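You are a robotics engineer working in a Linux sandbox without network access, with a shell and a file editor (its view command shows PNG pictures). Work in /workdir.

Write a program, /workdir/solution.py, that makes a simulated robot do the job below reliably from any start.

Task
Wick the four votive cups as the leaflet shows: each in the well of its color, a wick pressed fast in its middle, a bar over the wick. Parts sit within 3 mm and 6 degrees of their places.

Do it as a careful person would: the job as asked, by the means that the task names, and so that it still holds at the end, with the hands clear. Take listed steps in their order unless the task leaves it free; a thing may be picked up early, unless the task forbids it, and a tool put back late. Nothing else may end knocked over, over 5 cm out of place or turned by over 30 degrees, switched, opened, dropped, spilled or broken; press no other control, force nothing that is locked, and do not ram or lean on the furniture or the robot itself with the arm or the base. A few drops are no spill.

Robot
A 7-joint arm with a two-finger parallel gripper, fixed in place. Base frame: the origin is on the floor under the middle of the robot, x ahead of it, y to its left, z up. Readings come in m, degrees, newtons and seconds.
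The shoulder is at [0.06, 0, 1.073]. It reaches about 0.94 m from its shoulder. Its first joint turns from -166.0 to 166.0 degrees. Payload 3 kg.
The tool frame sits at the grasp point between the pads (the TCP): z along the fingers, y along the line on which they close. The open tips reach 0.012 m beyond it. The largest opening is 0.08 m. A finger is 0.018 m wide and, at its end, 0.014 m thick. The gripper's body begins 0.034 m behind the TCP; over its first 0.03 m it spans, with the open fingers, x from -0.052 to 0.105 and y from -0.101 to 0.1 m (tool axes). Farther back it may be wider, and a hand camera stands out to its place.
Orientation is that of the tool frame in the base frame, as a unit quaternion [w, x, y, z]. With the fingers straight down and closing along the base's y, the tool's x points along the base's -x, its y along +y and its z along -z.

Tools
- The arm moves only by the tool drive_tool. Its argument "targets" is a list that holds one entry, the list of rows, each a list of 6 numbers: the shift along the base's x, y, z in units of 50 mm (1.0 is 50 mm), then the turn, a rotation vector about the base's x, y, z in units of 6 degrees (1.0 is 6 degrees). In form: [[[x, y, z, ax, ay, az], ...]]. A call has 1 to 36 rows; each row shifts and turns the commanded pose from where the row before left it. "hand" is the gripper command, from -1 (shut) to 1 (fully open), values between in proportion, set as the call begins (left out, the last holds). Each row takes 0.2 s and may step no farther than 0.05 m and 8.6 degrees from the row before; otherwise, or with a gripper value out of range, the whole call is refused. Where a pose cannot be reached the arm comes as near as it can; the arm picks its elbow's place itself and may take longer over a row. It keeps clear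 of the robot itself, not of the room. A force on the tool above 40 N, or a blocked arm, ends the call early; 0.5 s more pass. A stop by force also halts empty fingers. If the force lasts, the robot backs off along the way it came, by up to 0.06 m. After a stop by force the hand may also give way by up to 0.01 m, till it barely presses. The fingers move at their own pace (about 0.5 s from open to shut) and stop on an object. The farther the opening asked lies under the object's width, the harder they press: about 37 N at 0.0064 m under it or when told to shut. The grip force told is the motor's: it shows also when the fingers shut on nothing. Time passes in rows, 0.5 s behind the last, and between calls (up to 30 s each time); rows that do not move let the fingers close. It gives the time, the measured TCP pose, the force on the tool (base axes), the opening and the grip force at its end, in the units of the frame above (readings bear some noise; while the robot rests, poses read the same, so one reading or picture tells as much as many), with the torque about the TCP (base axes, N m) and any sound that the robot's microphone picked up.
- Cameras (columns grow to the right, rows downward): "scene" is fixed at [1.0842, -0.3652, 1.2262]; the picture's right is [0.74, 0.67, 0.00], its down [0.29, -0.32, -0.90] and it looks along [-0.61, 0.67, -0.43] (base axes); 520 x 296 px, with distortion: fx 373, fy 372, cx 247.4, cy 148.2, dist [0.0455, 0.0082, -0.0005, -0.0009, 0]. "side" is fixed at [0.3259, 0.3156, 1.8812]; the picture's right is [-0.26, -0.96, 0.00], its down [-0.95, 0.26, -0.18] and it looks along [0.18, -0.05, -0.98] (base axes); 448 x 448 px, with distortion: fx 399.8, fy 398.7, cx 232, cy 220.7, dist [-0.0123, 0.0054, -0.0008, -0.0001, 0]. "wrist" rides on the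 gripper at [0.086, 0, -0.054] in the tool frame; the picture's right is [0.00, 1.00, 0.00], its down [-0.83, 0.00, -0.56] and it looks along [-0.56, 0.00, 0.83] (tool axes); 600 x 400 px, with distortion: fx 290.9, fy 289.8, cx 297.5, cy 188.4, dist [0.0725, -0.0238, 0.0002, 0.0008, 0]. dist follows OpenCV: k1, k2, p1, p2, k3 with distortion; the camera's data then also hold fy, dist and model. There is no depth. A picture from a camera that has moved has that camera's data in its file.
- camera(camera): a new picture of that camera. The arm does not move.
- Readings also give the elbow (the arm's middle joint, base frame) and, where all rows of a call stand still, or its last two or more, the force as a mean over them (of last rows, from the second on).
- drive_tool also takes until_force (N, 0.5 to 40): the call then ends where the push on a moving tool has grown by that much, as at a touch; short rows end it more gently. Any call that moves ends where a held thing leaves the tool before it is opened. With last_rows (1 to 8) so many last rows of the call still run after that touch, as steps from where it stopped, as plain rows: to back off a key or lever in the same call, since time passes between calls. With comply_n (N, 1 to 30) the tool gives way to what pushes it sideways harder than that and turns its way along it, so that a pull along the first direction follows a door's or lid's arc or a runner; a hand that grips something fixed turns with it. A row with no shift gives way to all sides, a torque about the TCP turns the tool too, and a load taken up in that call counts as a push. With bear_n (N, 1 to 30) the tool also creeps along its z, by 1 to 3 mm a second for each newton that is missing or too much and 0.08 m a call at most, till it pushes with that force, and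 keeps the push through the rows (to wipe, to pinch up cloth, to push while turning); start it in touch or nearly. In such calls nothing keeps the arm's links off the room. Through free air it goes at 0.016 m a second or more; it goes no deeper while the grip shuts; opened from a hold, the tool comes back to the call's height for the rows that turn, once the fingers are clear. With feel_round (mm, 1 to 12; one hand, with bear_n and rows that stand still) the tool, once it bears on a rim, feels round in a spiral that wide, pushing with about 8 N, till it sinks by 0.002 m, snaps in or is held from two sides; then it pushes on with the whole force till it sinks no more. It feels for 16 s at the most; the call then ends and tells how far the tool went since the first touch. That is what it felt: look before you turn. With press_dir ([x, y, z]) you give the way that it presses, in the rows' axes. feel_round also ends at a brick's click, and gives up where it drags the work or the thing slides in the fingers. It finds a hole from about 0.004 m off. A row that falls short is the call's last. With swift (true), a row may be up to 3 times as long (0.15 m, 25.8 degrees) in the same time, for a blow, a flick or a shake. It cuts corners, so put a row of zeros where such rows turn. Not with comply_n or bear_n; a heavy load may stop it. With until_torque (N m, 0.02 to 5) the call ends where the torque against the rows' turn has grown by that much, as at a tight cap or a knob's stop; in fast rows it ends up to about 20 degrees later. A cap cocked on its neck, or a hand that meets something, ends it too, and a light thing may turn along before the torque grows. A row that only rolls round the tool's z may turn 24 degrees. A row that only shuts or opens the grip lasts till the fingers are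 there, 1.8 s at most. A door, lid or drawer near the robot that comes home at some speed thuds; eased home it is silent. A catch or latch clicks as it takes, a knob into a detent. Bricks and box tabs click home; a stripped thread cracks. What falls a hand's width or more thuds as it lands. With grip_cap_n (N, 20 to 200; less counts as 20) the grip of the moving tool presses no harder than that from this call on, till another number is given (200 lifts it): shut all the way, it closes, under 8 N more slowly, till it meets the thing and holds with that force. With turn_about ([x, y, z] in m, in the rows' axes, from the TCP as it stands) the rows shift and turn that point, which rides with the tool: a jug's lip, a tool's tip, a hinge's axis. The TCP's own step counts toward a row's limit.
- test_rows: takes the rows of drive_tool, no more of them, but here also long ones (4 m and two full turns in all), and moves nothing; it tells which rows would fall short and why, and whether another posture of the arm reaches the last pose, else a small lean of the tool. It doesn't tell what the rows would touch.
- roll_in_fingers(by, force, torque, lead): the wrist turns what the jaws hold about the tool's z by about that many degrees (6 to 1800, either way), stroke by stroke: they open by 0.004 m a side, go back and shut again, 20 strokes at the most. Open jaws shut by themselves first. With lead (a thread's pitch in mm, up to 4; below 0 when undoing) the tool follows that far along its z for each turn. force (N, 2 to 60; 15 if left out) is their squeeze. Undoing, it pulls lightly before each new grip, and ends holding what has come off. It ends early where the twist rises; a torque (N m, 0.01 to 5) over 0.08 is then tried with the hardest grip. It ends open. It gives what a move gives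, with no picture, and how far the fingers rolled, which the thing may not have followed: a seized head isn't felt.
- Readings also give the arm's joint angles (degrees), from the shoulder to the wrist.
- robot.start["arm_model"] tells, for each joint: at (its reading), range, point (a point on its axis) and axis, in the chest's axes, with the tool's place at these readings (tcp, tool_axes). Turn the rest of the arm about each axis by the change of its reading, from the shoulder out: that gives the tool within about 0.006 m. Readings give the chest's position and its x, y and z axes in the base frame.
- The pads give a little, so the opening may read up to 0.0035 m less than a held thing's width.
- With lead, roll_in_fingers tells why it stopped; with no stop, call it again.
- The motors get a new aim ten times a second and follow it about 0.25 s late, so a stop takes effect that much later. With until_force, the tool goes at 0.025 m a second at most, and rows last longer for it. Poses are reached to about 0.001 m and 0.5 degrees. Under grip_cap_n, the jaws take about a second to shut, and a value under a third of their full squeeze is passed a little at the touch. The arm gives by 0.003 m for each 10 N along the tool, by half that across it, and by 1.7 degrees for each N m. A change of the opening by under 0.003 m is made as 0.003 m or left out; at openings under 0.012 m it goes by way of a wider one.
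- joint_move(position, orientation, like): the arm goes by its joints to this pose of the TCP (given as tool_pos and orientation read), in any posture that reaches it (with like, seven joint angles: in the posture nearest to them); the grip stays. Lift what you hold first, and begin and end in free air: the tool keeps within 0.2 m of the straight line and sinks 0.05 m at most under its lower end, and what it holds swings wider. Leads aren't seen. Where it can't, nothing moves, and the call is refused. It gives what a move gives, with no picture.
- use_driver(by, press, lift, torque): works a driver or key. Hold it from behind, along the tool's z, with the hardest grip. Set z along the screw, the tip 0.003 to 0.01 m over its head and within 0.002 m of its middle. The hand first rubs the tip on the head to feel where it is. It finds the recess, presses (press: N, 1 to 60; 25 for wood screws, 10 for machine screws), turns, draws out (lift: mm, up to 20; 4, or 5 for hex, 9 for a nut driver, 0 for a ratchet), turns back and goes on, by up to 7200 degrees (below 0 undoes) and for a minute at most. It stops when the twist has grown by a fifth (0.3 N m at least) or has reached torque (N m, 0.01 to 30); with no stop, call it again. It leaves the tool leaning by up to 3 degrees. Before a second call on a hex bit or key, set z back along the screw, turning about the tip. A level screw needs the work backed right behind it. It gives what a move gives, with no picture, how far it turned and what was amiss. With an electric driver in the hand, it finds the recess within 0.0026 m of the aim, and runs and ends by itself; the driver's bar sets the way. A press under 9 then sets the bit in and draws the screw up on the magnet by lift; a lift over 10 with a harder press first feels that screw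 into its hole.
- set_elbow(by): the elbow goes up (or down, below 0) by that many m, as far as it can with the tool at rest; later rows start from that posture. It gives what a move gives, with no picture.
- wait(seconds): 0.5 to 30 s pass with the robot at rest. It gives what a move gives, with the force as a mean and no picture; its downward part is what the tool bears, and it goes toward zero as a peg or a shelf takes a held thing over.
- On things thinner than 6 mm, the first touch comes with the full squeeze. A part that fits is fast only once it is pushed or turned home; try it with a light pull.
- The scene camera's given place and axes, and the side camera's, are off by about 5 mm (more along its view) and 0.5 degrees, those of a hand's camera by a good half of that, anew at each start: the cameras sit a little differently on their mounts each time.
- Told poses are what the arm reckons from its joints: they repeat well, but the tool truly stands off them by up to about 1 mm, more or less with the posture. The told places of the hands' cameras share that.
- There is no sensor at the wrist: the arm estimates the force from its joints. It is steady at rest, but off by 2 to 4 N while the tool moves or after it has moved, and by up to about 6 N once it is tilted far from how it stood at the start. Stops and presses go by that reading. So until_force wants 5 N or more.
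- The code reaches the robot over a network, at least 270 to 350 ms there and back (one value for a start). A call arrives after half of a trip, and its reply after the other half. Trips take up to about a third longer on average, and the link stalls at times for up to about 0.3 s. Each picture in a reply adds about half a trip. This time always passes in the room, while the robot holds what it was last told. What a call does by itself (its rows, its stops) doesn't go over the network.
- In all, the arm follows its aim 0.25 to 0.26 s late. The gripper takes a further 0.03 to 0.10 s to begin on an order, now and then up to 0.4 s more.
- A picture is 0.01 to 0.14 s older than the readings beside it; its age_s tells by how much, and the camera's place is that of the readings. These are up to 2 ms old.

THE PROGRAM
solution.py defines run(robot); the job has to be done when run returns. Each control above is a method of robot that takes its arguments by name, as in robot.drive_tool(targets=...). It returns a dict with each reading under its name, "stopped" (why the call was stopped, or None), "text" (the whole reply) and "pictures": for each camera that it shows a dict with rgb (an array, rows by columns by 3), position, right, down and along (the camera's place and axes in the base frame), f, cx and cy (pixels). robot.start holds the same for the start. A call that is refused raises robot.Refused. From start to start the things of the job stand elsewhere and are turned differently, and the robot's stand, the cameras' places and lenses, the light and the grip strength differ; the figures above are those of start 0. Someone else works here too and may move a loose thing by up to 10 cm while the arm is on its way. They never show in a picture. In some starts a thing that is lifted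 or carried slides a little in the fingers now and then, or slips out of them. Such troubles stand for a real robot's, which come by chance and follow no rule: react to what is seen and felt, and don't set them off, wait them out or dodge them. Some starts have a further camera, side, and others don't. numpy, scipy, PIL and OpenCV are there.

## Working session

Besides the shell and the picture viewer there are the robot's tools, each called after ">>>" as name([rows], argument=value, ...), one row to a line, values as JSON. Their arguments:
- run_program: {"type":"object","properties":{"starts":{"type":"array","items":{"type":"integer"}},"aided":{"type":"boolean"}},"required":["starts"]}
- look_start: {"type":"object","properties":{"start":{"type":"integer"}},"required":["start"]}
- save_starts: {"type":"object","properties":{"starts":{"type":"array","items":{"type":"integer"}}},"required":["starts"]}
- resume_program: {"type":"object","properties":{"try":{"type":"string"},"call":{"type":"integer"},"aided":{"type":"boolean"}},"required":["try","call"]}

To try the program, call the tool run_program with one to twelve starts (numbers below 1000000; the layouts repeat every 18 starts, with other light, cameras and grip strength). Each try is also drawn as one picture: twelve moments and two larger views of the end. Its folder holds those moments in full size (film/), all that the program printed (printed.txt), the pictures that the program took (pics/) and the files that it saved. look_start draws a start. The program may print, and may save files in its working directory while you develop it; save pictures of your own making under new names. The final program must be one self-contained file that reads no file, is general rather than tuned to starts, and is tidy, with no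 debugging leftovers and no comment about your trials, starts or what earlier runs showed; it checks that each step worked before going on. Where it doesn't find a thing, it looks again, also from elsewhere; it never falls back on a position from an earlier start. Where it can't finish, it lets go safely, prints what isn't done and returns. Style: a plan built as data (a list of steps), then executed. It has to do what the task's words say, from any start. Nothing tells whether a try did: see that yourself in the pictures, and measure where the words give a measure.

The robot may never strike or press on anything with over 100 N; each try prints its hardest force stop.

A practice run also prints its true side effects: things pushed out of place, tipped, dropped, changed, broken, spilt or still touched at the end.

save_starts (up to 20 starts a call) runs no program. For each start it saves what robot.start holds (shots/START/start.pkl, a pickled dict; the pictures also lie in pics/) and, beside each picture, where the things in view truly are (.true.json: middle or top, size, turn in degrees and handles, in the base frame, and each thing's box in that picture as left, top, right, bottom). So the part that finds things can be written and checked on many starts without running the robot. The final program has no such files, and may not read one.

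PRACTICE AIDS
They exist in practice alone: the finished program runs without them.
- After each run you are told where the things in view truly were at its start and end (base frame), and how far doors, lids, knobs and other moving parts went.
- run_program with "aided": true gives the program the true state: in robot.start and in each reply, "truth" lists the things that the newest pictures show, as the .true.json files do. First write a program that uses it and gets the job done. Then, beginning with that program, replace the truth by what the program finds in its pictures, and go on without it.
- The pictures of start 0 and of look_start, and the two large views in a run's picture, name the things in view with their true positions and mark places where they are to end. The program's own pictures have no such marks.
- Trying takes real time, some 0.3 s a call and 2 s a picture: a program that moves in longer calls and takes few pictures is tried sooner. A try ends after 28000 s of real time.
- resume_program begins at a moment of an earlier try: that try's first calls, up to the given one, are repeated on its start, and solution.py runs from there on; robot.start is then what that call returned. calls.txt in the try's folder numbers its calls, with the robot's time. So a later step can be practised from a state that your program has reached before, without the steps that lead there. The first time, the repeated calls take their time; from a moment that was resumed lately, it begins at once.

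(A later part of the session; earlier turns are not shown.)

```bash
cd /workdir && cat src/a_vision.py
```

```text
"""Wick four votive cups: seat each cup in the well of its colour, press a wick fast in it, lay a bar over the wick.

All things are found in the wrist camera's pictures, by matching their outlines. Lengths are in m, angles in degrees.
A pose is [x, y, z, yaw, lean about x, lean about y] of a cup's rim, a wick's foot, a bar's top, the plate's top or the
leaflet's foot. A shape is a pair of arrays: points on an outline and the outline's direction at each of them.
"""
import copy
from dataclasses import dataclass

import cv2
import numpy as np
from scipy.spatial import Delaunay
from scipy.spatial.transform import Rotation

# ---------------------------------------------------------------------------------------------------------- dimensions

COLOURS = ("white", "green", "blue", "red")
TABLE = 0.74
PLATE_LENGTH, PLATE_WIDTH, PLATE_TOP = 0.35, 0.11, TABLE + 0.02
SLOTS = (-0.129, -0.043, 0.043, 0.129)
WELL_ASIDE, WELL_RADIUS, WELL_FLOOR = 0.012, 0.0288, PLATE_TOP - 0.008
LABEL_ASIDE, LABEL_LENGTH, LABEL_WIDTH = -0.0371, 0.0659, 0.0185
CUP_RADIUS, CUP_BORE, CUP_HEIGHT, CUP_FLOOR = 0.028, 0.025, 0.052, 0.006
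WICK_HEIGHT, WICK_WIDTH, TAB_RADIUS = 0.075, 0.0024, 0.01
BAR_LENGTH, BAR_WIDTH, BAR_HEIGHT, BAR_BODY, HOLE_RADIUS = 0.074, 0.016, 0.014, 0.009, 0.002
LEAFLET_WIDTH, LEAFLET_RISE = 0.42, np.array([0, 0.135, 0.265])
SEATED_RIM = WELL_FLOOR + CUP_HEIGHT
ON_TABLE = {"cup": TABLE + CUP_HEIGHT, "wick": TABLE, "bar": TABLE + BAR_HEIGHT}
IN_PLACE = {"cup": SEATED_RIM, "wick": WELL_FLOOR + CUP_FLOOR, "bar": SEATED_RIM + BAR_BODY}

SHOULDER = np.array([0.06, 0, 1.073])
CAMERA_PLACE = np.array([0.0862, 0, -0.0536])
CAMERA_AXES = np.array([[0, 1, 0], [-0.827, 0, -0.5622], [-0.5622, 0, 0.827]]).T
UP = np.array([0, 0, 1.0])


# ------------------------------------------------------------------------------------------------------------ geometry

def unit(angle):
    return np.array([np.cos(np.radians(angle)), np.sin(np.radians(angle)), 0])


def bearing(vector):
    return float(np.degrees(np.arctan2(vector[1], vector[0])))


def apart(a, b):
    """Level distance between two places."""
    return float(np.hypot(a[0] - b[0], a[1] - b[1]))


def level(vector):
    return np.array([vector[0], vector[1], 0])


def wrap(angle, middle=0.0, period=360):
    return middle + (angle - middle + period / 2) % period - period / 2


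def turn(vector):
    return Rotation.from_rotvec(vector, degrees=True).as_matrix()


def pose_at(place, z, yaw=0.0):
    return np.array([place[0], place[1], z, yaw, 0, 0])


def axes_of(pose):
    return turn([0, 0, pose[3]]) @ turn([pose[4], pose[5], 0])


def carry(points, pose):
    return np.asarray(points) @ axes_of(pose).T + pose[:3]


def grid(xs, ys, zs):
    return np.stack(np.meshgrid(xs, ys, zs), -1).reshape(-1, 3)


def arc(radius, count, centre=(0, 0, 0), middle=0, half=180):
    angles = np.radians(middle + half * ((2 * np.arange(count) + 1) / count - 1))
    cos, sin = np.cos(angles), np.sin(angles)
    return np.stack([radius * np.c_[cos, sin, 0 * cos] + centre, np.c_[-sin, cos, 0 * cos]])


def line(start, end, count):
    start, span = np.array(start, float), np.subtract(end, start)
    share = (np.arange(count)[:, None] + 0.5) / count
    return np.stack([start + share * span, span / np.linalg.norm(span) + 0 * share])


def join(*shapes):
    return np.concatenate(shapes, 1)


def rectangle(length, width, step, centre=(0, 0, 0)):
    corners = np.array([(-1, -1, 0), (1, -1, 0), (1, 1, 0), (-1, 1, 0)]) * [length / 2, width / 2, 0] + centre
    return join(*[line(corners[i], corners[(i + 1) % 4], round((length, width)[i % 2] / step)) for i in range(4)])


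def posed(shape, pose):
    return np.stack([carry(shape[0], pose), shape[1] @ axes_of(pose).T])


def shifted(shape, offsets):
    """The shape once for each offset."""
    return np.stack(np.broadcast_arrays(shape[0] + offsets[..., None, :], shape[1]))


PLATE_EDGES = join(rectangle(PLATE_LENGTH, PLATE_WIDTH, 0.005),
                   *[arc(WELL_RADIUS, 48, (u, WELL_ASIDE, 0)) for u in SLOTS],
                   *[rectangle(LABEL_LENGTH, LABEL_WIDTH, 0.004, (u, LABEL_ASIDE, 0)) for u in SLOTS])
RIM_EDGES = join(arc(CUP_RADIUS - 0.00015, 72), arc(CUP_BORE, 72))
TAB_EDGE = arc(TAB_RADIUS - 0.0002, 32, (0, 0, 0.001))
ROD = line([0, 0, 0.016], [0, 0, WICK_HEIGHT - 0.002], 32)
BAR_TOP = rectangle(BAR_LENGTH, BAR_WIDTH, 0.002)
BAR_EDGES = join(BAR_TOP, arc(HOLE_RADIUS, 16))
LEAFLET_EDGES = join(line([-LEAFLET_WIDTH / 2, 0, 0], [LEAFLET_WIDTH / 2, 0, 0], 42),
                     *[line([x, 0, 0], [x, 0, 0] + LEAFLET_RISE / 2, 15) for x in (-LEAFLET_WIDTH / 2, LEAFLET_WIDTH / 2)])

SURFACES = {
    "cup": np.concatenate([arc(CUP_RADIUS, 24, (0, 0, z))[0] for z in np.linspace(-CUP_HEIGHT, 0, 4)]),
    "wick": np.r_[grid(0, 0, np.linspace(0, WICK_HEIGHT, 11)), TAB_EDGE[0, ::4]],
    "bar": grid(np.linspace(-0.5, 0.5, 13) * BAR_LENGTH, [-BAR_WIDTH / 2, BAR_WIDTH / 2], [-BAR_BODY, 0]),
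    "plate": grid(np.linspace(-0.5, 0.5, 36) * PLATE_LENGTH, np.linspace(-0.5, 0.5, 7) * PLATE_WIDTH, 0),
    "leaflet": np.concatenate([grid(np.linspace(-0.5, 0.5, 29) * LEAFLET_WIDTH, 0, 0) + share * LEAFLET_RISE
                               for share in np.linspace(0, 1, 21)]),
}


# ------------------------------------------------------------------------------------------------------------ pictures

def sample(image, pixels, border=cv2.BORDER_REPLICATE):
    """The image's values at an array of pixel places."""
    rows = np.ascontiguousarray(pixels, np.float32).reshape(-1, pixels.shape[-2], 2)
    values = cv2.remap(image, rows, None, cv2.INTER_LINEAR, borderMode=border)
    return values.reshape(pixels.shape[:-1] + image.shape[2:])


def slopes(image):
    return cv2.Sobel(image, -1, 1, 0, scale=1 / 8), cv2.Sobel(image, -1, 0, 1, scale=1 / 8)


class View:
    """A wrist picture with its camera; mount is the camera's shift and turn from where it is told to sit."""

    def __init__(self, picture, mount, opening):
        left, _, right = np.linalg.svd(np.array([picture[key] for key in ("right", "down", "along")]).T)
        self.told_axes, self.told_place = left @ right, np.array(picture["position"], float)
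        self.tool_axes = self.told_axes @ CAMERA_AXES.T
        self.tool = self.told_place - self.tool_axes @ CAMERA_PLACE
        self.focal = np.array([picture["f"], picture["fy"]])
        self.centre = np.array([picture["cx"], picture["cy"]])
        self.lens = np.array(picture["dist"], float)
        self.remount(mount)

        self.tone = cv2.GaussianBlur(np.asarray(picture["rgb"], np.float32) + 20, (0, 0), 0.7)
        self.log = np.log(self.tone)
        self.grain = 2.5 * float(np.sqrt(np.median(np.square(slopes(self.log)).sum((0, 3)))))
        self.wood = np.median(self.log[::4, ::4] - self.log[::4, ::4, 1:2], (0, 1))
        self.clear = np.ones(self.log.shape[:2], np.float32)
        pad = grid([-0.011, 0.011], [-0.001, 0.016], [-0.008, 0.0115])
        shank = np.r_[grid([-0.011, 0.011], [0.007, 0.016], -0.006), grid([-0.014, 0.016], [0.008, 0.04], -0.05)]
        fingers = [(part + [0, opening / 2, 0]) * [1, side, 1] for part in (pad, shank) for side in (-1, 1)]
        self.clear = self.without(*[self.tool + part @ self.tool_axes.T for part in fingers]).clear

    def remount(self, mount):
        self.place = self.told_place + self.told_axes @ mount[:3]
        self.axes = self.told_axes @ turn(mount[3:])

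    def without(self, *bodies):
        """The same view with whatever these convex bodies cover left out."""
        view = copy.copy(self)
        view.clear = self.clear.copy()
        for body in bodies:
            body = body[(body - self.place) @ self.axes[:, 2] > 0.01]
            if len(body) > 2:
                hull = cv2.convexHull(self.project(body).round().astype(np.int32))
                cv2.fillConvexPoly(view.clear, hull, 0)
                cv2.polylines(view.clear, [hull], True, 0, 5)
        return view

    def project(self, points):
        local = (points - self.place) @ self.axes
        depth = np.maximum(local[..., 2], 1e-3)
        x, y = np.clip(local[..., 0] / depth, -1.5, 1.5), np.clip(local[..., 1] / depth, -1.2, 1.2)
        k1, k2, p1, p2, k3 = self.lens
        r = x * x + y * y
        gain = 1 + r * (k1 + r * (k2 + r * k3))
        bent = [x * gain + 2 * p1 * x * y + p2 * (r + 2 * x * x), y * gain + p1 * (r + 2 * y * y) + 2 * p2 * x * y]
        return np.stack(bent, -1) * self.focal + self.centre

    def pixel(self, points):
        """The size of a pixel at these points."""
        return np.linalg.norm(points - self.place, axis=-1) / self.focal[0]

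    def usable(self, pixels):
        return sample(self.clear, pixels, cv2.BORDER_CONSTANT) > 0.99

    def shows(self, points):
        return self.usable(self.project(np.atleast_2d(points)))

    def colours(self, points):
        return sample(self.log, self.project(np.atleast_2d(points)))

    def across(self, shape):
        """The shape's pixels, and the unit steps across it there."""
        pixels = self.project(shape[0])
        ahead = self.project(shape[0] + 1e-4 * shape[1]) - pixels
        return pixels, ahead[..., ::-1] * [1, -1] / (np.linalg.norm(ahead, axis=-1, keepdims=True) + 1e-12)

    def edge_score(self, shape):
        """How much of the shape lies along edges of the picture, up to 1."""
        pixels, normal = self.across(shape)
        over, along = (np.square(sample(self.log, pixels + step) - sample(self.log, pixels - step)).sum(-1) / 2
                       for step in (0.7 * normal, 0.7 * normal[..., ::-1] * [1, -1]))
        return np.mean((over - along) / (over + along + self.grain ** 2) * self.usable(pixels), -1)

    def rod_score(self, shape):
        """How much of the shape lies along a thin stripe, up to 1."""
        pixels, normal = self.across(shape)
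        step = (WICK_WIDTH / 2 / self.pixel(shape[0]) + 1.5)[..., None] * normal
        middle, left, right = (sample(self.log, pixels + side * step) for side in (0, -1, 1))
        power = np.maximum((left - middle) * (right - middle), 0).sum(-1)
        return np.mean(power / (power + self.grain ** 2) * self.usable(pixels), -1)

    def seek(self, shape, reach, width):
        """For each point the step across the shape to the nearest clear edge (or stripe that wide), and its weight."""
        pixels, normal = self.across(shape)
        steps = np.arange(-reach - 0.5, reach + 0.6, 0.5)
        ways = pixels[:, None] + steps[:, None] * normal[:, None]

        def contrast(aside):
            near, far = (sample(self.tone, ways + ((aside + more) * normal)[:, None]) for more in (-0.6, 0.6))
            return np.linalg.norm(far - near, axis=-1)

        half = np.maximum(width / 2 / self.pixel(shape[0]), 0.9)[:, None]
        strength = np.sqrt(contrast(half) * contrast(-half)) if width else contrast(0)
        peak = (strength[:, 1:-1] >= strength[:, :-2]) & (strength[:, 1:-1] >= strength[:, 2:])
        best = np.argmax(peak * strength[:, 1:-1] * np.exp(-(steps[1:-1] / reach) ** 2), 1)
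        each = np.arange(len(best))
        before, top, after = (strength[each, best + i] for i in range(3))
        found, usable = peak[each, best], self.usable(pixels)
        shift = steps[best + 1] + found * 0.25 * (before - after) / np.minimum(before - 2 * top + after, -1e-9)
        noise = 0.7 * self.grain * sample(self.tone, pixels).mean(-1)
        return pixels, normal, shift, found * usable * top ** 2 / (top ** 2 + noise ** 2), usable


class Overhead:
    """A view redrawn as from straight above, true to scale for things at the height z."""

    def __init__(self, view, z):
        height = view.place[2] - z
        self.pitch = height / view.focal[0]
        spread = np.array(view.clear.shape[::-1]) / 2 / view.focal
        rays = grid([-spread[0], 0, spread[0]], [-spread[1], 0, spread[1]], 1) @ view.axes.T
        corners = view.place + height * np.clip(rays / np.maximum(-rays[:, 2:], 0.1), -1.5, 1.5)
        self.origin = np.array([*corners.min(0)[:2], z])
        xs, ys = (np.arange(self.origin[i], corners[:, i].max(), self.pitch) for i in (0, 1))
        pixels = view.project(np.stack(np.broadcast_arrays(xs, ys[:, None], z), -1))
        self.log, self.clear, self.grain = sample(view.log, pixels), view.usable(pixels), view.grain

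    def place(self, column, row):
        return self.origin + self.pitch * np.array([column, row, 0])

    def blur(self, image, size):
        return cv2.GaussianBlur(image, (0, 0), size / self.pitch)

    def match(self, shape):
        """The edge score of a level shape, for every place."""
        gx, gy = slopes(self.log)
        weight = self.clear / ((gx * gx + gy * gy).sum(-1) + self.grain ** 2)
        columns, rows = np.round(shape[0, :, :2] / self.pitch).astype(int).T
        half = max(np.abs(columns).max(), np.abs(rows).max())
        double = 2 * np.arctan2(shape[1, :, 0], -shape[1, :, 1])
        score = 0
        for field, part in ((gx * gx - gy * gy, np.cos(double)), (2 * gx * gy, np.sin(double))):
            kernel = np.zeros((2 * half + 1, 2 * half + 1), np.float32)
            np.add.at(kernel, (rows + half, columns + half), part / len(part))
            score = score + cv2.filter2D(field.sum(-1) * weight, -1, kernel, borderType=cv2.BORDER_CONSTANT)
        return score

    def peaks(self, score, least, spacing, most):
        size = 2 * int(spacing / self.pitch) + 1
        tops = (score >= cv2.dilate(score, np.ones((size, size), np.uint8))) & (score > least) & self.clear
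        found = sorted(zip(*np.nonzero(tops)), key=lambda at: -score[at])[:most]
        return [(self.place(column, row), float(score[row, column])) for row, column in found]


def fit(model, guess, spread, reaches=(3, 2, 1.5, 1.5, 1.5)):
    """Pull a model onto the pictures' edges; model(values) lists (view, shape, stripe width or 0).

    spread tells how far each value is likely to be off. Gives the values and the share of the outline that fits.
    """
    spread, change = np.array(spread, float), np.zeros(len(guess))
    identity = np.eye(len(guess))
    for reach in reaches:
        found = [view.seek(shape, reach, width) for view, shape, width in model(guess + change * spread)]
        pixels, normal, shift, weight, usable = (np.concatenate(parts) for parts in zip(*found))
        rates = np.zeros((len(pixels), len(guess)))
        for i in np.nonzero(spread)[0]:
            moved = [view.project(shape[0]) for view, shape, _ in model(guess + (change + identity[i] / 1e3) * spread)]
            rates[:, i] = ((np.concatenate(moved) - pixels) * normal).sum(-1) * 1e3
        step = np.zeros(len(guess))
        for _ in range(6):
            trust = weight / (1 + ((shift - rates @ step) / (0.3 * reach)) ** 2) ** 2
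            step = np.linalg.solve(rates.T @ (rates * trust[:, None]) + identity, rates.T @ (trust * shift) - change)
        change += step
    fitting = np.sum(weight * (np.abs(shift - rates @ step) < 0.8))
    return guess + change * spread, float(fitting / max(usable.sum(), 0.3 * len(usable)))


# ------------------------------------------------------------------------------------------------------ finding things

@dataclass(eq=False)
class Part:
    kind: str
    pose: np.ndarray
    score: float = 1.0
    colour: str = None
    seen_from: float = np.inf
    misses: int = 0

    def surface(self):
        return carry(SURFACES[self.kind], self.pose)


def colour_name(log):
    red, green, blue = log
    if red - green > 0.45 and green - blue < 0.45:
        return "red"
    if green - red > 0.05 and green - blue > 0.2:
        return "green"
    if blue - red > 0.12:
        return "blue"
    if abs(red - green) < 0.25 and green - blue < 0.38:
        return "white"
    return None


def find_cups(view):
    overhead = Overhead(view, ON_TABLE["cup"])
    found = overhead.peaks(overhead.match(join(arc(CUP_RADIUS, 150), arc(CUP_BORE - 0.0003, 150))), 0.72, 0.02, 12)
    cups = [Part("cup", pose_at(place, place[2]), score,
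                 colour_name(np.median(view.colours(arc(CUP_BORE - 0.003, 40, place)[0]), 0))) for place, score in found]
    return [cup for cup in cups if cup.colour]


def find_wicks(view):
    """Wicks show as grey discs on the yellower wood, each with a rod rising from its middle."""
    overhead = Overhead(view, TABLE + 0.001)
    blueness = overhead.log[..., 2] - overhead.log[..., 0]
    nudges = 0.8 * overhead.pitch * grid(range(-2, 3), range(-2, 3), 0)
    wicks = []
    for place, _ in overhead.peaks(overhead.blur(blueness, 0.005) - overhead.blur(blueness, 0.014), 0.015, 0.012, 120):
        inner, outer = (view.colours(arc(radius, 24, place)[0]) for radius in (0.006, 0.015))
        steps = (inner - outer) @ [-1, 0, 1]
        step = np.median(steps)
        tab, ground = (np.median(ring - ring[:, 1:2], 0) for ring in (inner, outer))
        glare = np.median(outer[:, 1]) > np.log(255)
        on_wood = step > 0.09 and np.abs(ground - view.wood).max() < 0.12
        if not (glare or on_wood) or step > 0.4 or np.abs(tab - [0.04, 0, -0.06]).max() > 0.12:
            continue
        spots = level(place) + TABLE * UP + nudges
        disc, rod = view.edge_score(shifted(TAB_EDGE, spots)), view.rod_score(shifted(ROD, spots))
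        best = np.argmax(disc + rod)
        even = np.mean(np.abs(steps - step) < 0.35 * step)
        score = max(0.4 * disc[best] + 0.4 * even + 0.2 * rod[best], glare * (0.4 * disc[best] + 0.6 * rod[best]))
        if score > 0.6:
            wicks.append(Part("wick", pose_at(spots[best], TABLE), float(score)))
    return wicks


def find_bars(view):
    """Bars show as oblongs round a dark dot."""
    overhead = Overhead(view, ON_TABLE["bar"])
    red = overhead.log[..., 0]
    dots = (overhead.blur(red, 0.004) - overhead.blur(red, 0.001)) * (overhead.blur(red - overhead.log[..., 2], 0.005) > 0.08)
    yaws = np.arange(0, 180, 2.0)
    outlines = np.stack([posed(BAR_TOP[:, ::2], pose_at([0, 0], 0, yaw)) for yaw in yaws], 1)
    bars = []
    for place, _ in overhead.peaks(dots, 0.04, 0.006, 400):
        if np.percentile(view.colours(arc(0.0055, 12, place)[0])[:, 0], 20) - view.colours(place)[0, 0] > 0.06:
            scores = view.edge_score(shifted(outlines, place))
            if scores.max() > 0.68:
                bars.append(Part("bar", pose_at(place, place[2], yaws[scores.argmax()]), float(scores.max())))
    return bars


def find_plate(view):
    """The plate's likeliest pose, from pairs of coloured labels, and its score."""
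    overhead = Overhead(view, PLATE_TOP)
    red, green, blue = np.moveaxis(overhead.log, -1, 0)
    labels = []
    for vivid in (red - green > 0.35, np.minimum(green - red, green - blue) > 0.02, blue - red > 0.03):
        mask = cv2.morphologyEx((vivid & overhead.clear).astype(np.uint8), cv2.MORPH_CLOSE, np.ones((5, 5), np.uint8))
        for outline in cv2.findContours(mask, cv2.RETR_EXTERNAL, cv2.CHAIN_APPROX_SIMPLE)[0]:
            middle, size, _ = cv2.minAreaRect(outline)
            if np.all(np.abs(np.sort(size) * overhead.pitch - [LABEL_WIDTH, LABEL_LENGTH]) < [0.008, 0.012]):
                labels.append(overhead.place(*middle))
    poses = []
    for first in labels:
        for second in labels:
            gaps, yaw = apart(first, second) / (SLOTS[1] - SLOTS[0]), bearing(second - first)
            if round(gaps) in (1, 2, 3) and abs(gaps - round(gaps)) < 0.08:
                poses += [pose_at(first - u * unit(yaw) - LABEL_ASIDE * unit(yaw + 90), PLATE_TOP, yaw)
                          for u in SLOTS[:-round(gaps)]]
    scored = [(pose, float(view.edge_score(posed(PLATE_EDGES, pose)))) for pose in poses]
    return max(scored, key=lambda found: found[1], default=(None, 0.0))


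def read_labels(views, plate):
    """Which colour belongs to which slot of the plate."""
    slots = {}
    for u in SLOTS:
        patch = carry(grid(u + np.linspace(-0.03, 0.03, 21), LABEL_ASIDE + np.array([-0.007, 0.007]), 0), plate)
        names = [colour_name(np.median(view.colours(patch), 0)) for view in views if view.shows(patch).all()]
        slots[max(COLOURS, key=lambda name: names.count(name) * (1 if name == "white" else 3))] = u
    return slots


def find_leaflet(views, plate):
    """The leaflet's pose, from the long line behind the plate where the wood gives way to paper, and its score."""
    along, back = np.arange(-0.55, 0.55, 0.01), np.arange(0.04, 0.5, 0.004)
    blueness = [view.log[..., 2] - view.log[..., 0] for view in views]
    best = (None, 0.0)
    for yaw in bearing(plate - np.r_[SHOULDER, 0, 0, 0]) - 90 + np.arange(-45, 46, 1.5):
        behind = unit(yaw + 90)
        points = level(plate) + TABLE * UP + along[:, None] * unit(yaw) + back[:, None, None] * behind
        paler = seen = 0
        for view, blue in zip(views, blueness):
            near, far = view.project(points - 0.006 * behind), view.project(points + 0.006 * behind)
            usable = view.usable(near) & view.usable(far)
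            paler = paler + usable * np.clip((sample(blue, far) - sample(blue, near)) / 0.08, -1, 1)
            seen = seen + usable
        local = np.abs((points - plate[:3]) @ axes_of(plate))
        off_plate = (local[..., 0] > PLATE_LENGTH / 2 + 0.015) | (local[..., 1] > PLATE_WIDTH / 2 + 0.015)
        scores = (off_plate * paler / np.maximum(seen, 1)).astype(np.float32)
        scores = cv2.GaussianBlur(cv2.blur(scores, (41, 1), borderType=cv2.BORDER_CONSTANT), (3, 3), 0)
        if scores.max() > best[1]:
            best = pose_at(points.reshape(-1, 3)[scores.argmax()], TABLE, yaw), float(scores.max())
    return best


# ---------------------------------------------------------------------------------------------------- measuring things

def outline(kind, view, pose):
    """What a thing at this pose shows to the view, as terms for fit."""
    if kind == "wick":
        return [(view, posed(TAB_EDGE, pose), 0), (view, posed(ROD, pose), WICK_WIDTH)]
    if kind == "whole cup":
        eye = (view.place - pose[:3]) @ axes_of(pose)
        middle, half = bearing(eye), np.degrees(np.arccos(min(CUP_RADIUS / np.hypot(eye[0], eye[1]), 0.99)))
        flanks = [CUP_RADIUS * unit(middle + side * half) for side in (-1, 1)]
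        foot = arc(CUP_RADIUS, 32, (0, 0, 0.0003 - CUP_HEIGHT), middle, 0.85 * half)
        shape = join(RIM_EDGES, foot, *[line(flank - 0.048 * UP, flank - 0.012 * UP, 12) for flank in flanks])
        return [(view, posed(shape, pose), 0)]
    return [(view, posed({"cup": RIM_EDGES, "bar": BAR_EDGES, "plate": PLATE_EDGES}[kind], pose), 0)]


def measure(kind, view, guess, spread, search=(0.004, 0.004, 0)):
    """A thing's exact pose near the guess, and how well it fits; search spans the tool's level x and y, and up."""
    heading = bearing(view.tool_axes[:, 1]) - 90
    step = 1.5 * view.pixel(guess[:3])
    offsets = grid(*[step * np.arange(-(span // step), span // step + 1) for span in search]) @ turn([0, 0, heading]).T
    scores = -np.linalg.norm(offsets, axis=1) * 5
    for _, shape, width in outline(kind, view, guess):
        scores += (view.rod_score if width else view.edge_score)(shifted(shape[:, ::2], offsets))
    return fit(lambda pose: outline(kind, view, pose), guess + np.r_[offsets[scores.argmax()], 0, 0, 0], spread)


def calibrate(views, plate):
    """The camera's mount and the plate's pose that make all views of the plate agree."""
    def model(values):
        for view in views:
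            view.remount(values[:6])
        return [(view, posed(PLATE_EDGES, values[6:]), 0) for view in views]

    spread = [0.004] * 3 + [0.4] * 3 + [0.005, 0.005, 0, 1, 0, 0]
    values, quality = fit(model, np.r_[np.zeros(6), plate], spread, (9, 7, 5, 4, 3, 2, 1.5, 1.5, 1.5))
    return values[:6], values[6:], quality
```

```bash
cd /workdir && cat src/z_debug.py && ls runs | tail -8
```

```text
# ---- dev logging
import functools as _ft, json as _json, time as _time, traceback as _tb
np.set_printoptions(precision=4,suppress=True,linewidth=200)
_f=open('out.txt','w'); _S={'t':0,'n':0,'truth':None,'d':0}; _L=[]
def _log(*a): _f.write('%6.1f #%d '%(_S['t'],_S['n'])+'  '*_S['d']+' '.join(map(str,a))+'\n'); _f.flush()
_print=print
def print(*a): _log('PRINT',*a); _print(*a)
def _s(x):
    if isinstance(x,Part): return f'<{x.kind} {x.colour or ""} {np.round(x.pose[:4],4)} s{x.score:.2f} m{x.misses}>'
    if isinstance(x,Grip): return f'<g {x.turned} t{x.tilt} a{x.along} w{x.width}>'
    if isinstance(x,np.ndarray): return str(np.round(x,4)) if x.size<10 else 'arr'
    if isinstance(x,(tuple,list)): return '('+','.join(map(_s,x))+')' if len(x)<8 else 'list'
    if isinstance(x,(float,np.floating)): return '%.4f'%x
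    return str(x) if isinstance(x,(str,int,bool,np.bool_,type(None))) else ''
def _wrap(cls,name,enter=False):
    f=getattr(cls,name)
    @_ft.wraps(f)
    def g(self,*a,**k):
        if enter: _log('>',name,*map(_s,a))
        _S['d']+=enter
        try: r=f(self,*a,**k)
        finally: _S['d']-=enter
        if not enter or r is not None: _log('<' if enter else '=',name,*(() if enter else map(_s,a)),'->',_s(r))
        return r
    setattr(cls,name,g)
for _n in('survey','seat_cup','fix_wick','lay_bar','search','find_plate_again','set_down','approach','inspect','press_and_pull','line_up','wick_offset'): _wrap(Job,_n,True)
for _n in('pick_up','free_spot'): _wrap(Job,_n)
_wrap(Arm,'lift_elbow'); _wrap(Arm,'feel_in')
for _st in PLAN: _st.action=getattr(Job,_st.action.__name__)
def _near(kind,p):
    ts=[t for t in _S['truth'] or [] if kind.split()[-1] in t['name']]
    if not ts: return ''
    t=min(ts,key=lambda t:apart(t['centre'],p)); z=t['foot_top_z'][kind!='wick']
    return 'err %s tilt %s'%(np.round((p[:3]-[*t['centre'][:2],z])*1000,1),t['tilt'])
_measure=measure
def measure(kind,view,guess,spread,*a):
    p,q=_measure(kind,view,guess,spread,*a); _log('m',kind,'q%.2f'%q,'d',np.round((p-guess)*[1e3,1e3,1e3,1,1,1],1),'tool',np.round((p[:3]-view.tool)@view.tool_axes*1000,1) if apart(p,view.tool)<0.05 else '',_near(kind,p)); return p,q
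_cal=calibrate
def calibrate(v,p):
    r=_cal(v,p); _log('calibrate',len(v),_s(r)); _json.dump(r[0].tolist(),open('mount.json','w')); return r
_ts=Job.take_stock
def _take(self,view):
    b=set(map(id,self.loose)); old=list(self.loose); _ts(self,view)
    new=[p for p in self.loose if id(p) not in b]; gone=[p for p in old if p not in self.loose]
    if new or gone: _log('stock +',*map(_s,new),'-',*map(_s,gone))
Job.take_stock=_take
class _R:
    def __init__(s,r): s.r=r; s.start=r.start; s.Refused=r.Refused; s.last=r.start
    def __getattr__(s,n):
        def f(**k):
            l=getattr(s.r,n)(**k); _S['n']+=1; _S['t']=l.get('time_s',_S['t'])
            if 'truth' in l and n=='camera': _S['truth']=l['truth']
            if n=='camera': _L.append(dict(tag='x',n=_S['n'],truth=l.get('truth'),**{q:s.last[q] for q in('time_s','tool_pos','orientation','opening','joint angles')})); _json.dump(_L,open('log.json','w'))
            elif 'tool_pos' in l: s.last=l
            odd=[x for x in l.get('text','').split('\n') if any(w in x for w in('heard','short','left','leav'))]
            if l.get('stopped') or odd: _log('STOP',l.get('stopped'),odd,l.get('tool_pos'),l.get('force'),l.get('opening'),l.get('joint angles'))
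            return l
        return f
_run=run
def run(robot):
    try: _run(_R(robot))
    except Exception: _log(_tb.format_exc()); _print(_tb.format_exc()[-600:])
    _log('end')
034_start50
034_start51
034_start52
034_start53
035_start54
035_start58
035_start59
035_start68
```

```bash
cd /workdir && sed -n 338,428p src/b_job.py
```

```text
        for radius in (0.62, 0.54, 0.46):
            inner = [stance_at(around(min(radius, apart(s, SHOULDER)), azimuth(s), s[2]), *s[3:]) for s in ways[0]]
            ways.append([over_start, *inner, over_goal])
        for way in ways:
            across = [stance for a, b in zip(way, way[1:]) for stance in sweep(a, b)]
            if self.leaflet is None:
                break
            gaps = [clearance(stance, 0.08, self.leaflet.surface()) for stance in [over_start] + across]
            if min(gaps) > min(0.035, gaps[0] - 0.002, gaps[-1] - 0.002) and all(map(reachable, across[1:])):
                break
        return sweep(start, over_start, 0.03) + [over_start] + across + [over_goal] + sweep(over_goal, goal, 0.025)

    def travel(self, goal, opening=None):
        for _ in range(3):
            arrived = self.arm.follow(self.route(goal), opening)
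            self.check_hold()
            if arrived:
                return
            self.arm.lift_elbow()
        raise Setback("the arm does not get where it should")

    def check_hold(self):
        if self.held and self.arm.opening < self.held_grip.width / 2:
            lost, self.held = self.held, None
            self.arm.grip(self.held_grip.opening)
            self.arm.rise(CRUISE)
            self.search(self.arm.place)
            raise Setback(f"the {lost.kind} slipped out of the fingers")

    def held_pose(self):
        """Where the held part is if it has not slid."""
        stance = self.arm.stance
        yaw = stance[3] if self.held.kind == "bar" else 0
        return pose_at(stance, stance[2] - GRIP_HEIGHT[self.held.kind], yaw)

    # Fetching a part

    def choose(self, kind, colour):
        if (kind, colour) in self.missing():
            doubtful = sorted(self.known(kind, colour), key=lambda part: (-part.misses, part.score))
            self.search(doubtful[0].pose if doubtful else self.arm.place)
        options = [(part, *best_grip(part, self.obstacles(part))) for part in self.known(kind, colour)]
        options = [option for option in options if option[1]]
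        if not options:
            raise Setback(f"there is no {kind} that the hand can get at")
        return min(options, key=lambda option: option[2] + 200 * (option[0].misses + max(0.8 - option[0].score, 0)))[:2]

    def confirm(self, part, view):
        """Measure a loose part closely. Tells whether it is still where it was."""
        others = [other.surface() for other in self.fixtures() + self.loose
                  if other is not part and other.kind == "cup" and apart(other.pose, view.place) < apart(part.pose, view.place)]
        pose, quality = measure("whole cup" if part.kind == "cup" else part.kind, view.without(*others), part.pose, LYING[part.kind])
        if quality > GOOD_FIT:
            part.pose[[0, 1, 3]], part.seen_from = pose[[0, 1, 3]], float(np.linalg.norm(pose[:3] - view.place))
        return quality > GOOD_FIT

    def approach(self, part, grip):
        """Bring the open fingers round the part, looking on the way. Tells whether it is between them."""
        self.travel(backed_off(grip.stance(part), LOOK_DISTANCE), grip.opening)
        view = self.look()
        self.take_stock(view)
        if part not in self.loose:
            return False
        if not self.confirm(part, view):
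            part.misses += 1
            if part.misses > 3:
                self.loose.remove(part)
            return False
        part.misses, part.score = 0, max(part.score, 0.8)
        if grip_gap(part, grip, self.obstacles(part)) < LEAST_GAP:
            return False
        between = self.arm.follow(sweep(self.arm.stance, backed_off(grip.stance(part), LAST_LOOK_DISTANCE), 0.015))
        between = between and self.confirm(part, self.look())
        if between:
            self.arm.shift(level(backed_off(grip.stance(part), LAST_LOOK_DISTANCE)[:3] - self.arm.place))
            between = self.arm.ease(grip.stance(part)[:3] - self.arm.place) and self.confirm(part, self.look())
        if between and apart(grip.stance(part), self.arm.place) < 0.0025:
            return True
        self.back_away(grip.stance(part))
        return False

    def back_away(self, stance):
        fingers = tool_axes(stance)[:, 2]
        self.arm.shift(((stance[:3] - self.arm.place) @ fingers - LOOK_DISTANCE) * fingers, 0.015)

    def pick_up(self, part, grip):
        """Close on the part and lift it. Tells whether it is held."""
        self.arm.grip(0)
        if not grip.width / 2 < self.arm.opening < grip.width + 0.003:
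            self.arm.grip(grip.opening)
            self.back_away(grip.stance(part))
```

```bash
cd /workdir && cut -c1-210 runs/035_start54/out.txt | head -150
```

```text
   0.0 #0 > survey
  48.2 #21   calibrate 8 ([ 0.0034  0.0003 -0.0022  0.1587 -0.2117  0.4761],[ 0.6015  0.4059  0.76   94.122   0.      0.    ],0.8597)
  48.2 #21   stock + <cup green [0.4221 0.2735 0.792  0.    ] s0.85 m0> <wick  [0.7623 0.2764 0.74   0.    ] s0.90 m0> <wick  [0.7983 0.257  0.74   0.    ] s0.86 m0> <bar  [ 0.7253  0.0057  0.754  52.    ] s0.8
  48.2 #21   stock + <cup red [0.2845 0.4721 0.792  0.    ] s0.88 m0> <cup white [0.293  0.6796 0.792  0.    ] s0.76 m0> -
  48.2 #21   stock + <cup blue [0.4384 0.6234 0.792  0.    ] s0.88 m0> -
  48.2 #21   stock + <wick  [0.8009 0.0899 0.74   0.    ] s0.90 m0> <wick  [0.8369 0.1336 0.74   0.    ] s0.87 m0> -
  48.2 #21   > search [0.5696 0.3833 0.9315]
  48.2 #21 > seat_cup white
  48.2 #21   > approach <cup white [0.2933 0.679  0.792  0.    ] s0.93 m0> <g 75 t0 a0 w0.056>
  59.1 #23     m whole cup q0.83 d [ 0.1  0.3 -0.   0.   0.   0.1] tool [ 0.3  0.6 88.8] err [-1.3 -1.5 -0. ] tilt 0
  62.1 #25     m whole cup q0.75 d [ 0.3  0.  -0.   0.   0.1  0.1] tool [-0.6  0.3 23.8] err [-0.9 -1.5 -0. ] tilt 0
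  67.5 #28     m whole cup q0.58 d [-0.   0.1 -0.1  0.   0.   0. ] tool [ -0.1  -0.4 -12.5] err [-1.  -1.4 -0.1] tilt 0
  67.5 #28   < approach -> True
  71.4 #30   = pick_up <cup white [0.292  0.6786 0.792  0.    ] s0.93 m0> <g 75 t0 a0 w0.056> -> True
  77.0 #32   m plate q0.80 d [-0.6  0.5  0.1  0.   0.   0. ] tool  err [-1.1 -0.6  0.1] tilt 0
  79.9 #33   > line_up  0.0007
  79.9 #34     m whole cup q0.49 d [ 3.4  0.6 -0.8  0.   0.9 -0.4] tool [ -3.1   0.8 -11. ] err [ 2.4  0.1 -2.4] tilt 1
  79.9 #34     m plate q0.77 d [ 0.  -0.1  0.  -0.   0.   0. ] tool  err [-1.1 -0.7  0.2] tilt 0
  82.0 #36     m whole cup q0.47 d [ 2.3 -0.2  0.   0.   0.5 -0.3] tool [ -2.3  -0.  -12. ] err [ 1.4 -0.6 -1.2] tilt 1
  82.0 #36     m plate q0.71 d [-0.2  0.2  0.   0.1  0.   0. ] tool  err [-1.3 -0.5  0.2] tilt 0
  83.9 #38     m whole cup q0.46 d [ 3.3  0.6 -1.2  0.   0.5 -0.2] tool [ -3.3   1.  -10.9] err [ 2.1  0.3 -1.9] tilt 1
  83.9 #38     m plate q0.69 d [-0.1  0.1  0.  -0.   0.   0. ] tool  err [-1.3 -0.4  0.2] tilt 0
  85.9 #40     m whole cup q0.44 d [ 2.6  0.2 -0.6  0.   0.1 -0.4] tool [ -2.6   0.7 -11.5] err [ 1.4 -0.1 -1.3] tilt 1
  85.9 #40     m plate q0.74 d [ 0.  -0.1 -0.  -0.   0.   0. ] tool  err [-1.3 -0.5  0.1] tilt 0
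  87.9 #41   < line_up -> [ 0.5974  0.2769  0.8237  0.      0.1121 -0.3525]
  90.3 #42   STOP stopped in row 7: the force on the tool changed by as much as was asked; the commanded pose now lies on the row's line, as far along as the tool got [] [0.5958, 0.2763, 0.797] [2.6, 0.4, -0.8]
 108.4 #43   = feel_in 10 4 -> None
 112.7 #45   > inspect white
 115.6 #47     m plate q0.84 d [ 0.4 -1.5 -0.1  0.   0.   0. ] tool  err [-0.9  0.   0.1] tilt 0
 115.6 #47 > seat_cup green
 115.6 #47   > approach <cup green [0.4222 0.2731 0.792  0.    ] s0.88 m0> <g 30 t0 a0 w0.056>
 119.5 #49     m whole cup q0.75 d [ 0.  -0.3 -0.   0.   0.   0. ] tool [ 1.3  1.1 88.6] err [-1.2 -0.3 -0. ] tilt 0
 122.6 #51     m whole cup q0.78 d [-0.1 -0.1  0.1  0.  -0.  -0.1] tool [-0.5  0.7 22.7] err [-1.3 -0.3  0.1] tilt 0
 128.2 #54     m whole cup q0.57 d [ 0.4  0.1  0.2  0.   0.1 -0.2] tool [  0.    0.5 -11.8] err [-0.9 -0.2  0.2] tilt 0
 128.2 #54   < approach -> True
 132.7 #56   = pick_up <cup green [0.4211 0.2738 0.792  0.    ] s0.88 m0> <g 30 t0 a0 w0.056> -> True
 136.7 #58   m plate q0.85 d [-0.  -0.1  0.1  0.   0.   0. ] tool [-11.9  42.1 120.2] err [-1.  -0.1  0.2] tilt 0
 139.5 #59   > line_up  0.0007
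 139.5 #60     m whole cup q0.58 d [ 2.1  0.2 -0.7  0.  -0.3 -0.2] tool [ -1.6   0.8 -11.3] err [ 1.4  0.3 -0.8] tilt 1
 139.5 #60     m plate q0.78 d [ 0.1 -0.1  0.1  0.   0.   0. ] tool [-11.9  43.5  51.7] err [-0.8 -0.1  0.3] tilt 0
 141.5 #62     m whole cup q0.52 d [ 1.6  0.1 -0.7  0.   0.1 -0.6] tool [ -1.4   0.4 -11.3] err [ 1.  -0.3 -0.9] tilt 1
 141.5 #62     m plate q0.78 d [-0.4  0.3  0.2 -0.   0.   0. ] tool [-13.7  43.8  51.4] err [-1.2  0.1  0.4] tilt 0
 143.7 #64     m whole cup q0.53 d [ 1.6  0.3 -0.5  0.  -0.3 -0.3] tool [ -1.5   0.7 -11.4] err [ 0.7 -0.2 -1.1] tilt 1
 143.7 #64     m plate q0.81 d [-0.2 -0.3  0.1 -0.   0.   0. ] tool [-13.8  42.7  52. ] err [-1.4 -0.2  0.6] tilt 0
 145.7 #65   < line_up -> [ 0.5917  0.3618  0.8239  0.     -0.2711 -0.3437]
 148.0 #66   STOP stopped in row 7: the force on the tool changed by as much as was asked; the commanded pose now lies on the row's line, as far along as the tool got [] [0.5895, 0.3613, 0.7993] [0.9, -0.1, -0.
 161.9 #67   STOP stopped in row 2: it sank and bears again, or is held from two sides; the commanded pose is now the measured one [] [0.5964, 0.3604, 0.7938] [0.5, 0.5, 0.6] 0.0556 [34.6, 39.9, -0.9, 103.8, 2.
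 161.9 #67   = feel_in 10 4 -> None
 165.7 #69   > inspect green
 168.8 #71     m plate q0.89 d [ 0.1  0.1 -0.2  0.   0.   0. ] tool [-12.9  43.4 124.7] err [-1.3 -0.1  0.4] tilt 0
 168.8 #71 > seat_cup blue
 168.8 #71   > approach <cup blue [0.4384 0.6234 0.792  0.    ] s0.89 m0> <g 60 t0 a0 w0.056>
 173.2 #73     m whole cup q0.86 d [ 0.1  0.3 -0.4  0.  -0.   0.1] tool [-0.8 -0.1 88.2] err [-1.  -1.7 -0.4] tilt 0
 176.3 #75     m whole cup q0.82 d [ 0.4  0.7 -0.   0.   0.1  0.1] tool [-0.7  0.1 23.5] err [-0.6 -1.  -0. ] tilt 0
 181.8 #78     m whole cup q0.58 d [ 0.  -0.6 -0.1  0.   0.1  0. ] tool [  0.2  -0.1 -11.9] err [-0.6 -1.6 -0.1] tilt 0
 181.8 #78   < approach -> True
 185.8 #80   = pick_up <cup blue [0.4394 0.6234 0.792  0.    ] s0.93 m0> <g 60 t0 a0 w0.056> -> True
 190.6 #82   m plate q0.86 d [ 0.1  0.1 -0.  -0.   0.   0. ] tool [-12.1 -43.4 120. ] err [-1.2 -0.   0.4] tilt 0
 193.4 #83   > line_up  0.0007
 193.4 #84     m whole cup q0.57 d [ 1.6 -0.4 -0.2  0.   0.5 -0.5] tool [ -1.4   0.  -11.4] err [ 1.2 -0.4  0.2] tilt 0
 193.4 #84     m plate q0.84 d [ 0.4 -0.1  0.1  0.   0.   0. ] tool [-12.2 -42.7  52.3] err [-0.8 -0.2  0.5] tilt 0
 195.4 #86     m whole cup q0.55 d [ 1.5 -0.1 -0.9  0.   0.2 -0.6] tool [ -1.5   0.2 -11.3] err [ 1.1 -0.5 -0.6] tilt 0
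 195.4 #86     m plate q0.79 d [-0.4 -0.4 -0.1  0.   0.   0. ] tool [-12.9 -42.9  51.7] err [-1.2 -0.5  0.3] tilt 0
 197.5 #88     m whole cup q0.45 d [ 1.9 -0.3 -0.6  0.   0.1 -0.4] tool [ -1.7  -0.  -11. ] err [ 1.4 -0.  -0.9] tilt 0
 197.5 #88     m plate q0.81 d [0.2 0.1 0.1 0.  0.  0. ] tool [-14.1 -42.5  51.6] err [-1.  -0.4  0.4] tilt 0
 199.5 #89   < line_up -> [ 0.5854  0.446   0.8231  0.      0.0514 -0.3967]
 202.0 #90   STOP stopped in row 8: the force on the tool changed by as much as was asked; the commanded pose now lies on the row's line, as far along as the tool got [] [0.5849, 0.4471, 0.7972] [0.6, -0.3, -1.
 219.7 #91   = feel_in 10 4 -> None
 224.0 #93   > inspect blue
 226.9 #95     m plate q0.91 d [-0.   0.2 -0.1 -0.   0.   0. ] tool [-11.5 -41.6 124.9] err [-1.  -0.3  0.3] tilt 0
 226.9 #95 > seat_cup red
 226.9 #95   > approach <cup red [0.2836 0.4723 0.792  0.    ] s0.92 m0> <g 60 t0 a0 w0.056>
 231.5 #97     m whole cup q0.78 d [ 0.2  0.2 -0.   0.  -0.   0. ] tool [-0.9  0.6 87.5] err [-0.5 -1.2 -0. ] tilt 0
 234.4 #99     m whole cup q0.76 d [-0.2 -0.2 -0.3  0.   0.   0. ] tool [-0.6  0.8 23.2] err [-0.6 -1.4 -0.3] tilt 0
 240.0 #102     m whole cup q0.66 d [ 0.1  0.4 -0.3  0.  -0.   0. ] tool [ -1.3   0.6 -11.4] err [-0.5 -1.  -0.3] tilt 0
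 240.0 #102   < approach -> True
 244.0 #104   = pick_up <cup red [0.2835 0.473  0.792  0.    ] s0.92 m0> <g 60 t0 a0 w0.056> -> True
 248.5 #106   m plate q0.75 d [ 0.3 -0.1 -0.1 -0.   0.   0. ] tool  err [-0.8 -0.4  0.2] tilt 0
 251.2 #107   > line_up  0.0007
 251.2 #108     m whole cup q0.58 d [ 3.3 -0.1 -1.3  0.  -0.  -0.5] tool [ -3.1   0.1 -11. ] err [ 0.9 -0.3 -0.6] tilt 0
 251.2 #108     m plate q0.37 d [-0.1  0.  -0.   0.1  0.   0. ] tool  err [-0.9 -0.4  0.2] tilt 0
 251.2 #108 PRINT red cup: the plate has moved
 254.2 #109 > seat_cup red
 256.6 #111   m plate q0.76 d [-0.1  0.2 -0.   0.   0.   0. ] tool  err [-0.8 -0.2  0.2] tilt 0
 259.4 #112   > line_up  0.0007
 259.4 #113     m whole cup q0.58 d [ 3.   0.1 -0.7  0.  -0.  -0.5] tool [ -3.1   0.1 -11. ] err [ 0.8  0.1 -0.9] tilt 0
 259.4 #113     m plate q0.38 d [-0.3 -0.2 -0.   0.   0.   0. ] tool  err [-1.1 -0.4  0.2] tilt 0
 259.4 #113 PRINT red cup: the plate has moved
 262.5 #114 > seat_cup red
 264.9 #116   m plate q0.73 d [-0.2 -0.2 -0.1  0.   0.   0. ] tool  err [-1.  -0.4  0.1] tilt 0
 267.7 #117   > line_up  0.0007
 267.7 #118     m whole cup q0.56 d [ 2.9 -0.2 -0.8  0.  -0.1 -0.6] tool [ -3.    0.1 -11.1] err [ 0.9  0.1 -0.7] tilt 0
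 267.7 #118     m plate q0.37 d [-0.  0. -0.  0.  0.  0.] tool  err [-1.1 -0.4  0.1] tilt 0
 267.7 #118 PRINT red cup: the plate has moved
 270.8 #119 > seat_cup red
 273.1 #121   m plate q0.70 d [ 0.  -0.1 -0.1 -0.1  0.   0. ] tool  err [-1.  -0.5  0.1] tilt 0
 275.9 #122   > line_up  0.0007
 275.9 #123     m whole cup q0.61 d [ 3.1  0.1 -0.7  0.   0.  -0.5] tool [ -3.1   0.1 -11.1] err [ 1.2 -0.6 -0.9] tilt 0
 275.9 #123     m plate q0.35 d [0.2 0.2 0.  0.1 0.  0. ] tool  err [-0.8 -0.3  0.1] tilt 0
 275.9 #123 PRINT red cup: the plate has moved
 278.9 #124 > fix_wick white
 278.9 #124   > set_down
 278.9 #124     = free_spot -> <cup red [ 0.3052  0.4811  0.792  -1.7113] s0.90 m0>
 290.2 #128   > approach <wick  [0.8369 0.1336 0.74   0.    ] s0.87 m0> <g 15 t0 a0 w0.0024>
 295.9 #130     m wick q0.95 d [-0.  -0.1 -0.   0.   0.   0. ] tool [  1.1   0.2 167.6] err [-1.6 -0.6 -0. ] tilt 0
 299.0 #132     m wick q0.94 d [ 0.1  0.2  0.   0.  -0.  -0. ] tool [ -0.5   1.  101.4] err [-1.5 -0.4  0. ] tilt 0
 304.4 #135     m wick q0.89 d [-0.1 -0.6  0.   0.  -0.1 -0.1] tool [ 0.4 -0.3 67.2] err [-1.6 -1.   0. ] tilt 0
 304.4 #135   < approach -> True
 308.5 #137   = pick_up <wick  [0.8364 0.133  0.74   0.    ] s0.90 m0> <g 15 t0 a0 w0.0024> -> True
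 312.7 #139   m plate q0.86 d [-0.3  0.4  0.1  0.   0.   0. ] tool  err [-1.3 -0.1  0.2] tilt 0
 312.7 #139   > line_up  0.0010
 312.7 #140     m wick q0.87 d [-3.1 -0.5 -1.3  0.   0.2  0.7] tool [ 3.6  0.2 68.6] err [-4.1 -0.9  5. ] tilt 0
 312.7 #140     m cup q0.79 d [-1.1 -0.3  0.1  0.  -0.1 -0. ] tool [ 1.3  1.  86.5] err [-0.8  0.   0.1] tilt 0
 315.3 #142     m wick q0.91 d [-2.8 -0.  -1.7  0.   0.4  0.8] tool [ 3.2  0.3 69.2] err [-3.2  0.2  3.5] tilt 0
 315.3 #142     m cup q0.81 d [-1.  -0.1  0.   0.  -0.   0. ] tool [ 3.8  0.4 85.7] err [-0.8  0.3  0. ] tilt 0
 317.5 #143   < line_up -> [0.5978 0.2752 0.8205 0.     0.3834 0.7888]
 321.9 #145   STOP stopped in row 6: the force on the tool changed by as much as was asked; the commanded pose now lies on the row's line, as far along as the tool got [] [0.6004, 0.2759, 0.8321] [-0.1, -0.2, 0
 326.9 #148   > press_and_pull white 0.0030
 326.9 #149     m cup q0.71 d [-1.2  0.2  0.6  0.  -0.  -0. ] tool [ 3.7  0.3 20.7] err [-0.9  0.6  0.6] tilt 0
 331.9 #152     m cup q0.79 d [-1.2  0.2  3.5  0.   0.1 -0.3] tool [ 3.7  0.2 20.1] err [-1.   0.6  0.5] tilt 0
 331.9 #152   < press_and_pull -> True
 336.4 #154   > inspect white
 339.1 #156     m plate q0.84 d [ 0.1 -0.1  0.  -0.   0.   0. ] tool  err [-1.2 -0.1  0.2] tilt 0
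 339.1 #156 > fix_wick green
 339.1 #156   > approach <wick  [0.7997 0.0911 0.74   0.    ] s0.90 m0> <g 0 t0 a0 w0.0024>
 343.3 #158     m wick q0.88 d [-0.3 -0.4 -0.   0.   0.   0. ] tool [  0.7   0.7 167.2] err [-1.5 -0.3 -0. ] tilt 0
 346.3 #160     m wick q0.88 d [ 0.3  0.2  0.   0.   0.3 -0. ] tool [ -0.5   0.6 101.5] err [-1.2 -0.1  0. ] tilt 0
 351.8 #163     m wick q0.85 d [-0.3 -0.1  0.   0.   0.2 -0. ] tool [-0.2  0.4 66.9] err [-1.5 -0.2  0. ] tilt 0
 351.8 #163   < approach -> True
 355.6 #165   = pick_up <wick  [0.7995 0.0908 0.74   0.    ] s0.90 m0> <g 0 t0 a0 w0.0024> -> True
 360.1 #167   m plate q0.91 d [ 0.2  0.2 -0.   0.   0.   0. ] tool [-12.5  43.4 130.2] err [-1.1  0.   0.1] tilt 0
 360.1 #167   > line_up  0.0010
 360.1 #168     m wick q0.64 d [-0.7  0.4 -0.3  0.   0.5  0.2] tool [ 0.6  0.4 67.7] err [-1.8  0.1  0.6] tilt 0
 360.1 #168     m cup q0.83 d [-0.  -0.9  0.2  0.  -0.   0. ] tool [-0.3 -0.4 86.1] err [-0.9  0.4  0.2] tilt 0
 362.7 #170     m wick q0.65 d [-0.7  0.3 -0.7  0.   0.6  0.4] tool [ 0.5  0.6 68. ] err [-1.7  0.3  0.2] tilt 1
 362.7 #170     m cup q0.84 d [-0.3 -1.   0.2  0.  -0.  -0. ] tool [ 0.9  0.4 86. ] err [-1.1  0.2  0.2] tilt 0
 362.7 #170   < line_up -> [0.5923 0.3603 0.8222 0.     0.61   0.448 ]
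 372.5 #175   > press_and_pull green 0.0030
 372.5 #176     m cup q0.83 d [-0.5 -1.   0.   0.  -0.2 -0.3] tool [ 1.4  0.7 21.5] err [-1.3  0.3  0. ] tilt 0
 377.3 #179     m cup q0.90 d [-0.8 -1.3  2.3  0.  -0.1  0. ] tool [ 1.7  0.6 21.6] err [-1.6  0.   0.3] tilt 0
 377.3 #179   < press_and_pull -> True
 382.0 #181   > inspect green
 384.7 #183     m plate q0.90 d [-0.2 -0.1 -0.1 -0.   0.   0. ] tool [-12.3  43.7 125.1] err [-1.3 -0.1  0. ] tilt 0
 384.7 #183 > fix_wick blue
 384.7 #183   > approach <wick  [0.7973 0.2573 0.74   0.    ] s0.87 m0> <g 0 t0 a0 w0.0024>
 388.7 #185     m wick q0.96 d [-0.2 -0.4 -0.   0.  -0.   0. ] tool [  0.4  -0.  167.2] err [-1.   0.2 -0. ] tilt 0
 391.7 #187     m wick q0.95 d [ 0.1 -0.1  0.   0.   0.1  0. ] tool [  0.6   0.2 101.9] err [-0.9  0.1  0. ] tilt 0
 397.2 #190     m wick q0.92 d [ 0.1  0.   0.   0.   0.1 -0. ] tool [ 0.9  0.3 67.4] err [-0.8  0.1  0. ] tilt 0
 397.2 #190   < approach -> True
 401.1 #192   = pick_up <wick  [0.7972 0.2571 0.74   0.    ] s0.90 m0> <g 0 t0 a0 w0.0024> -> True
```

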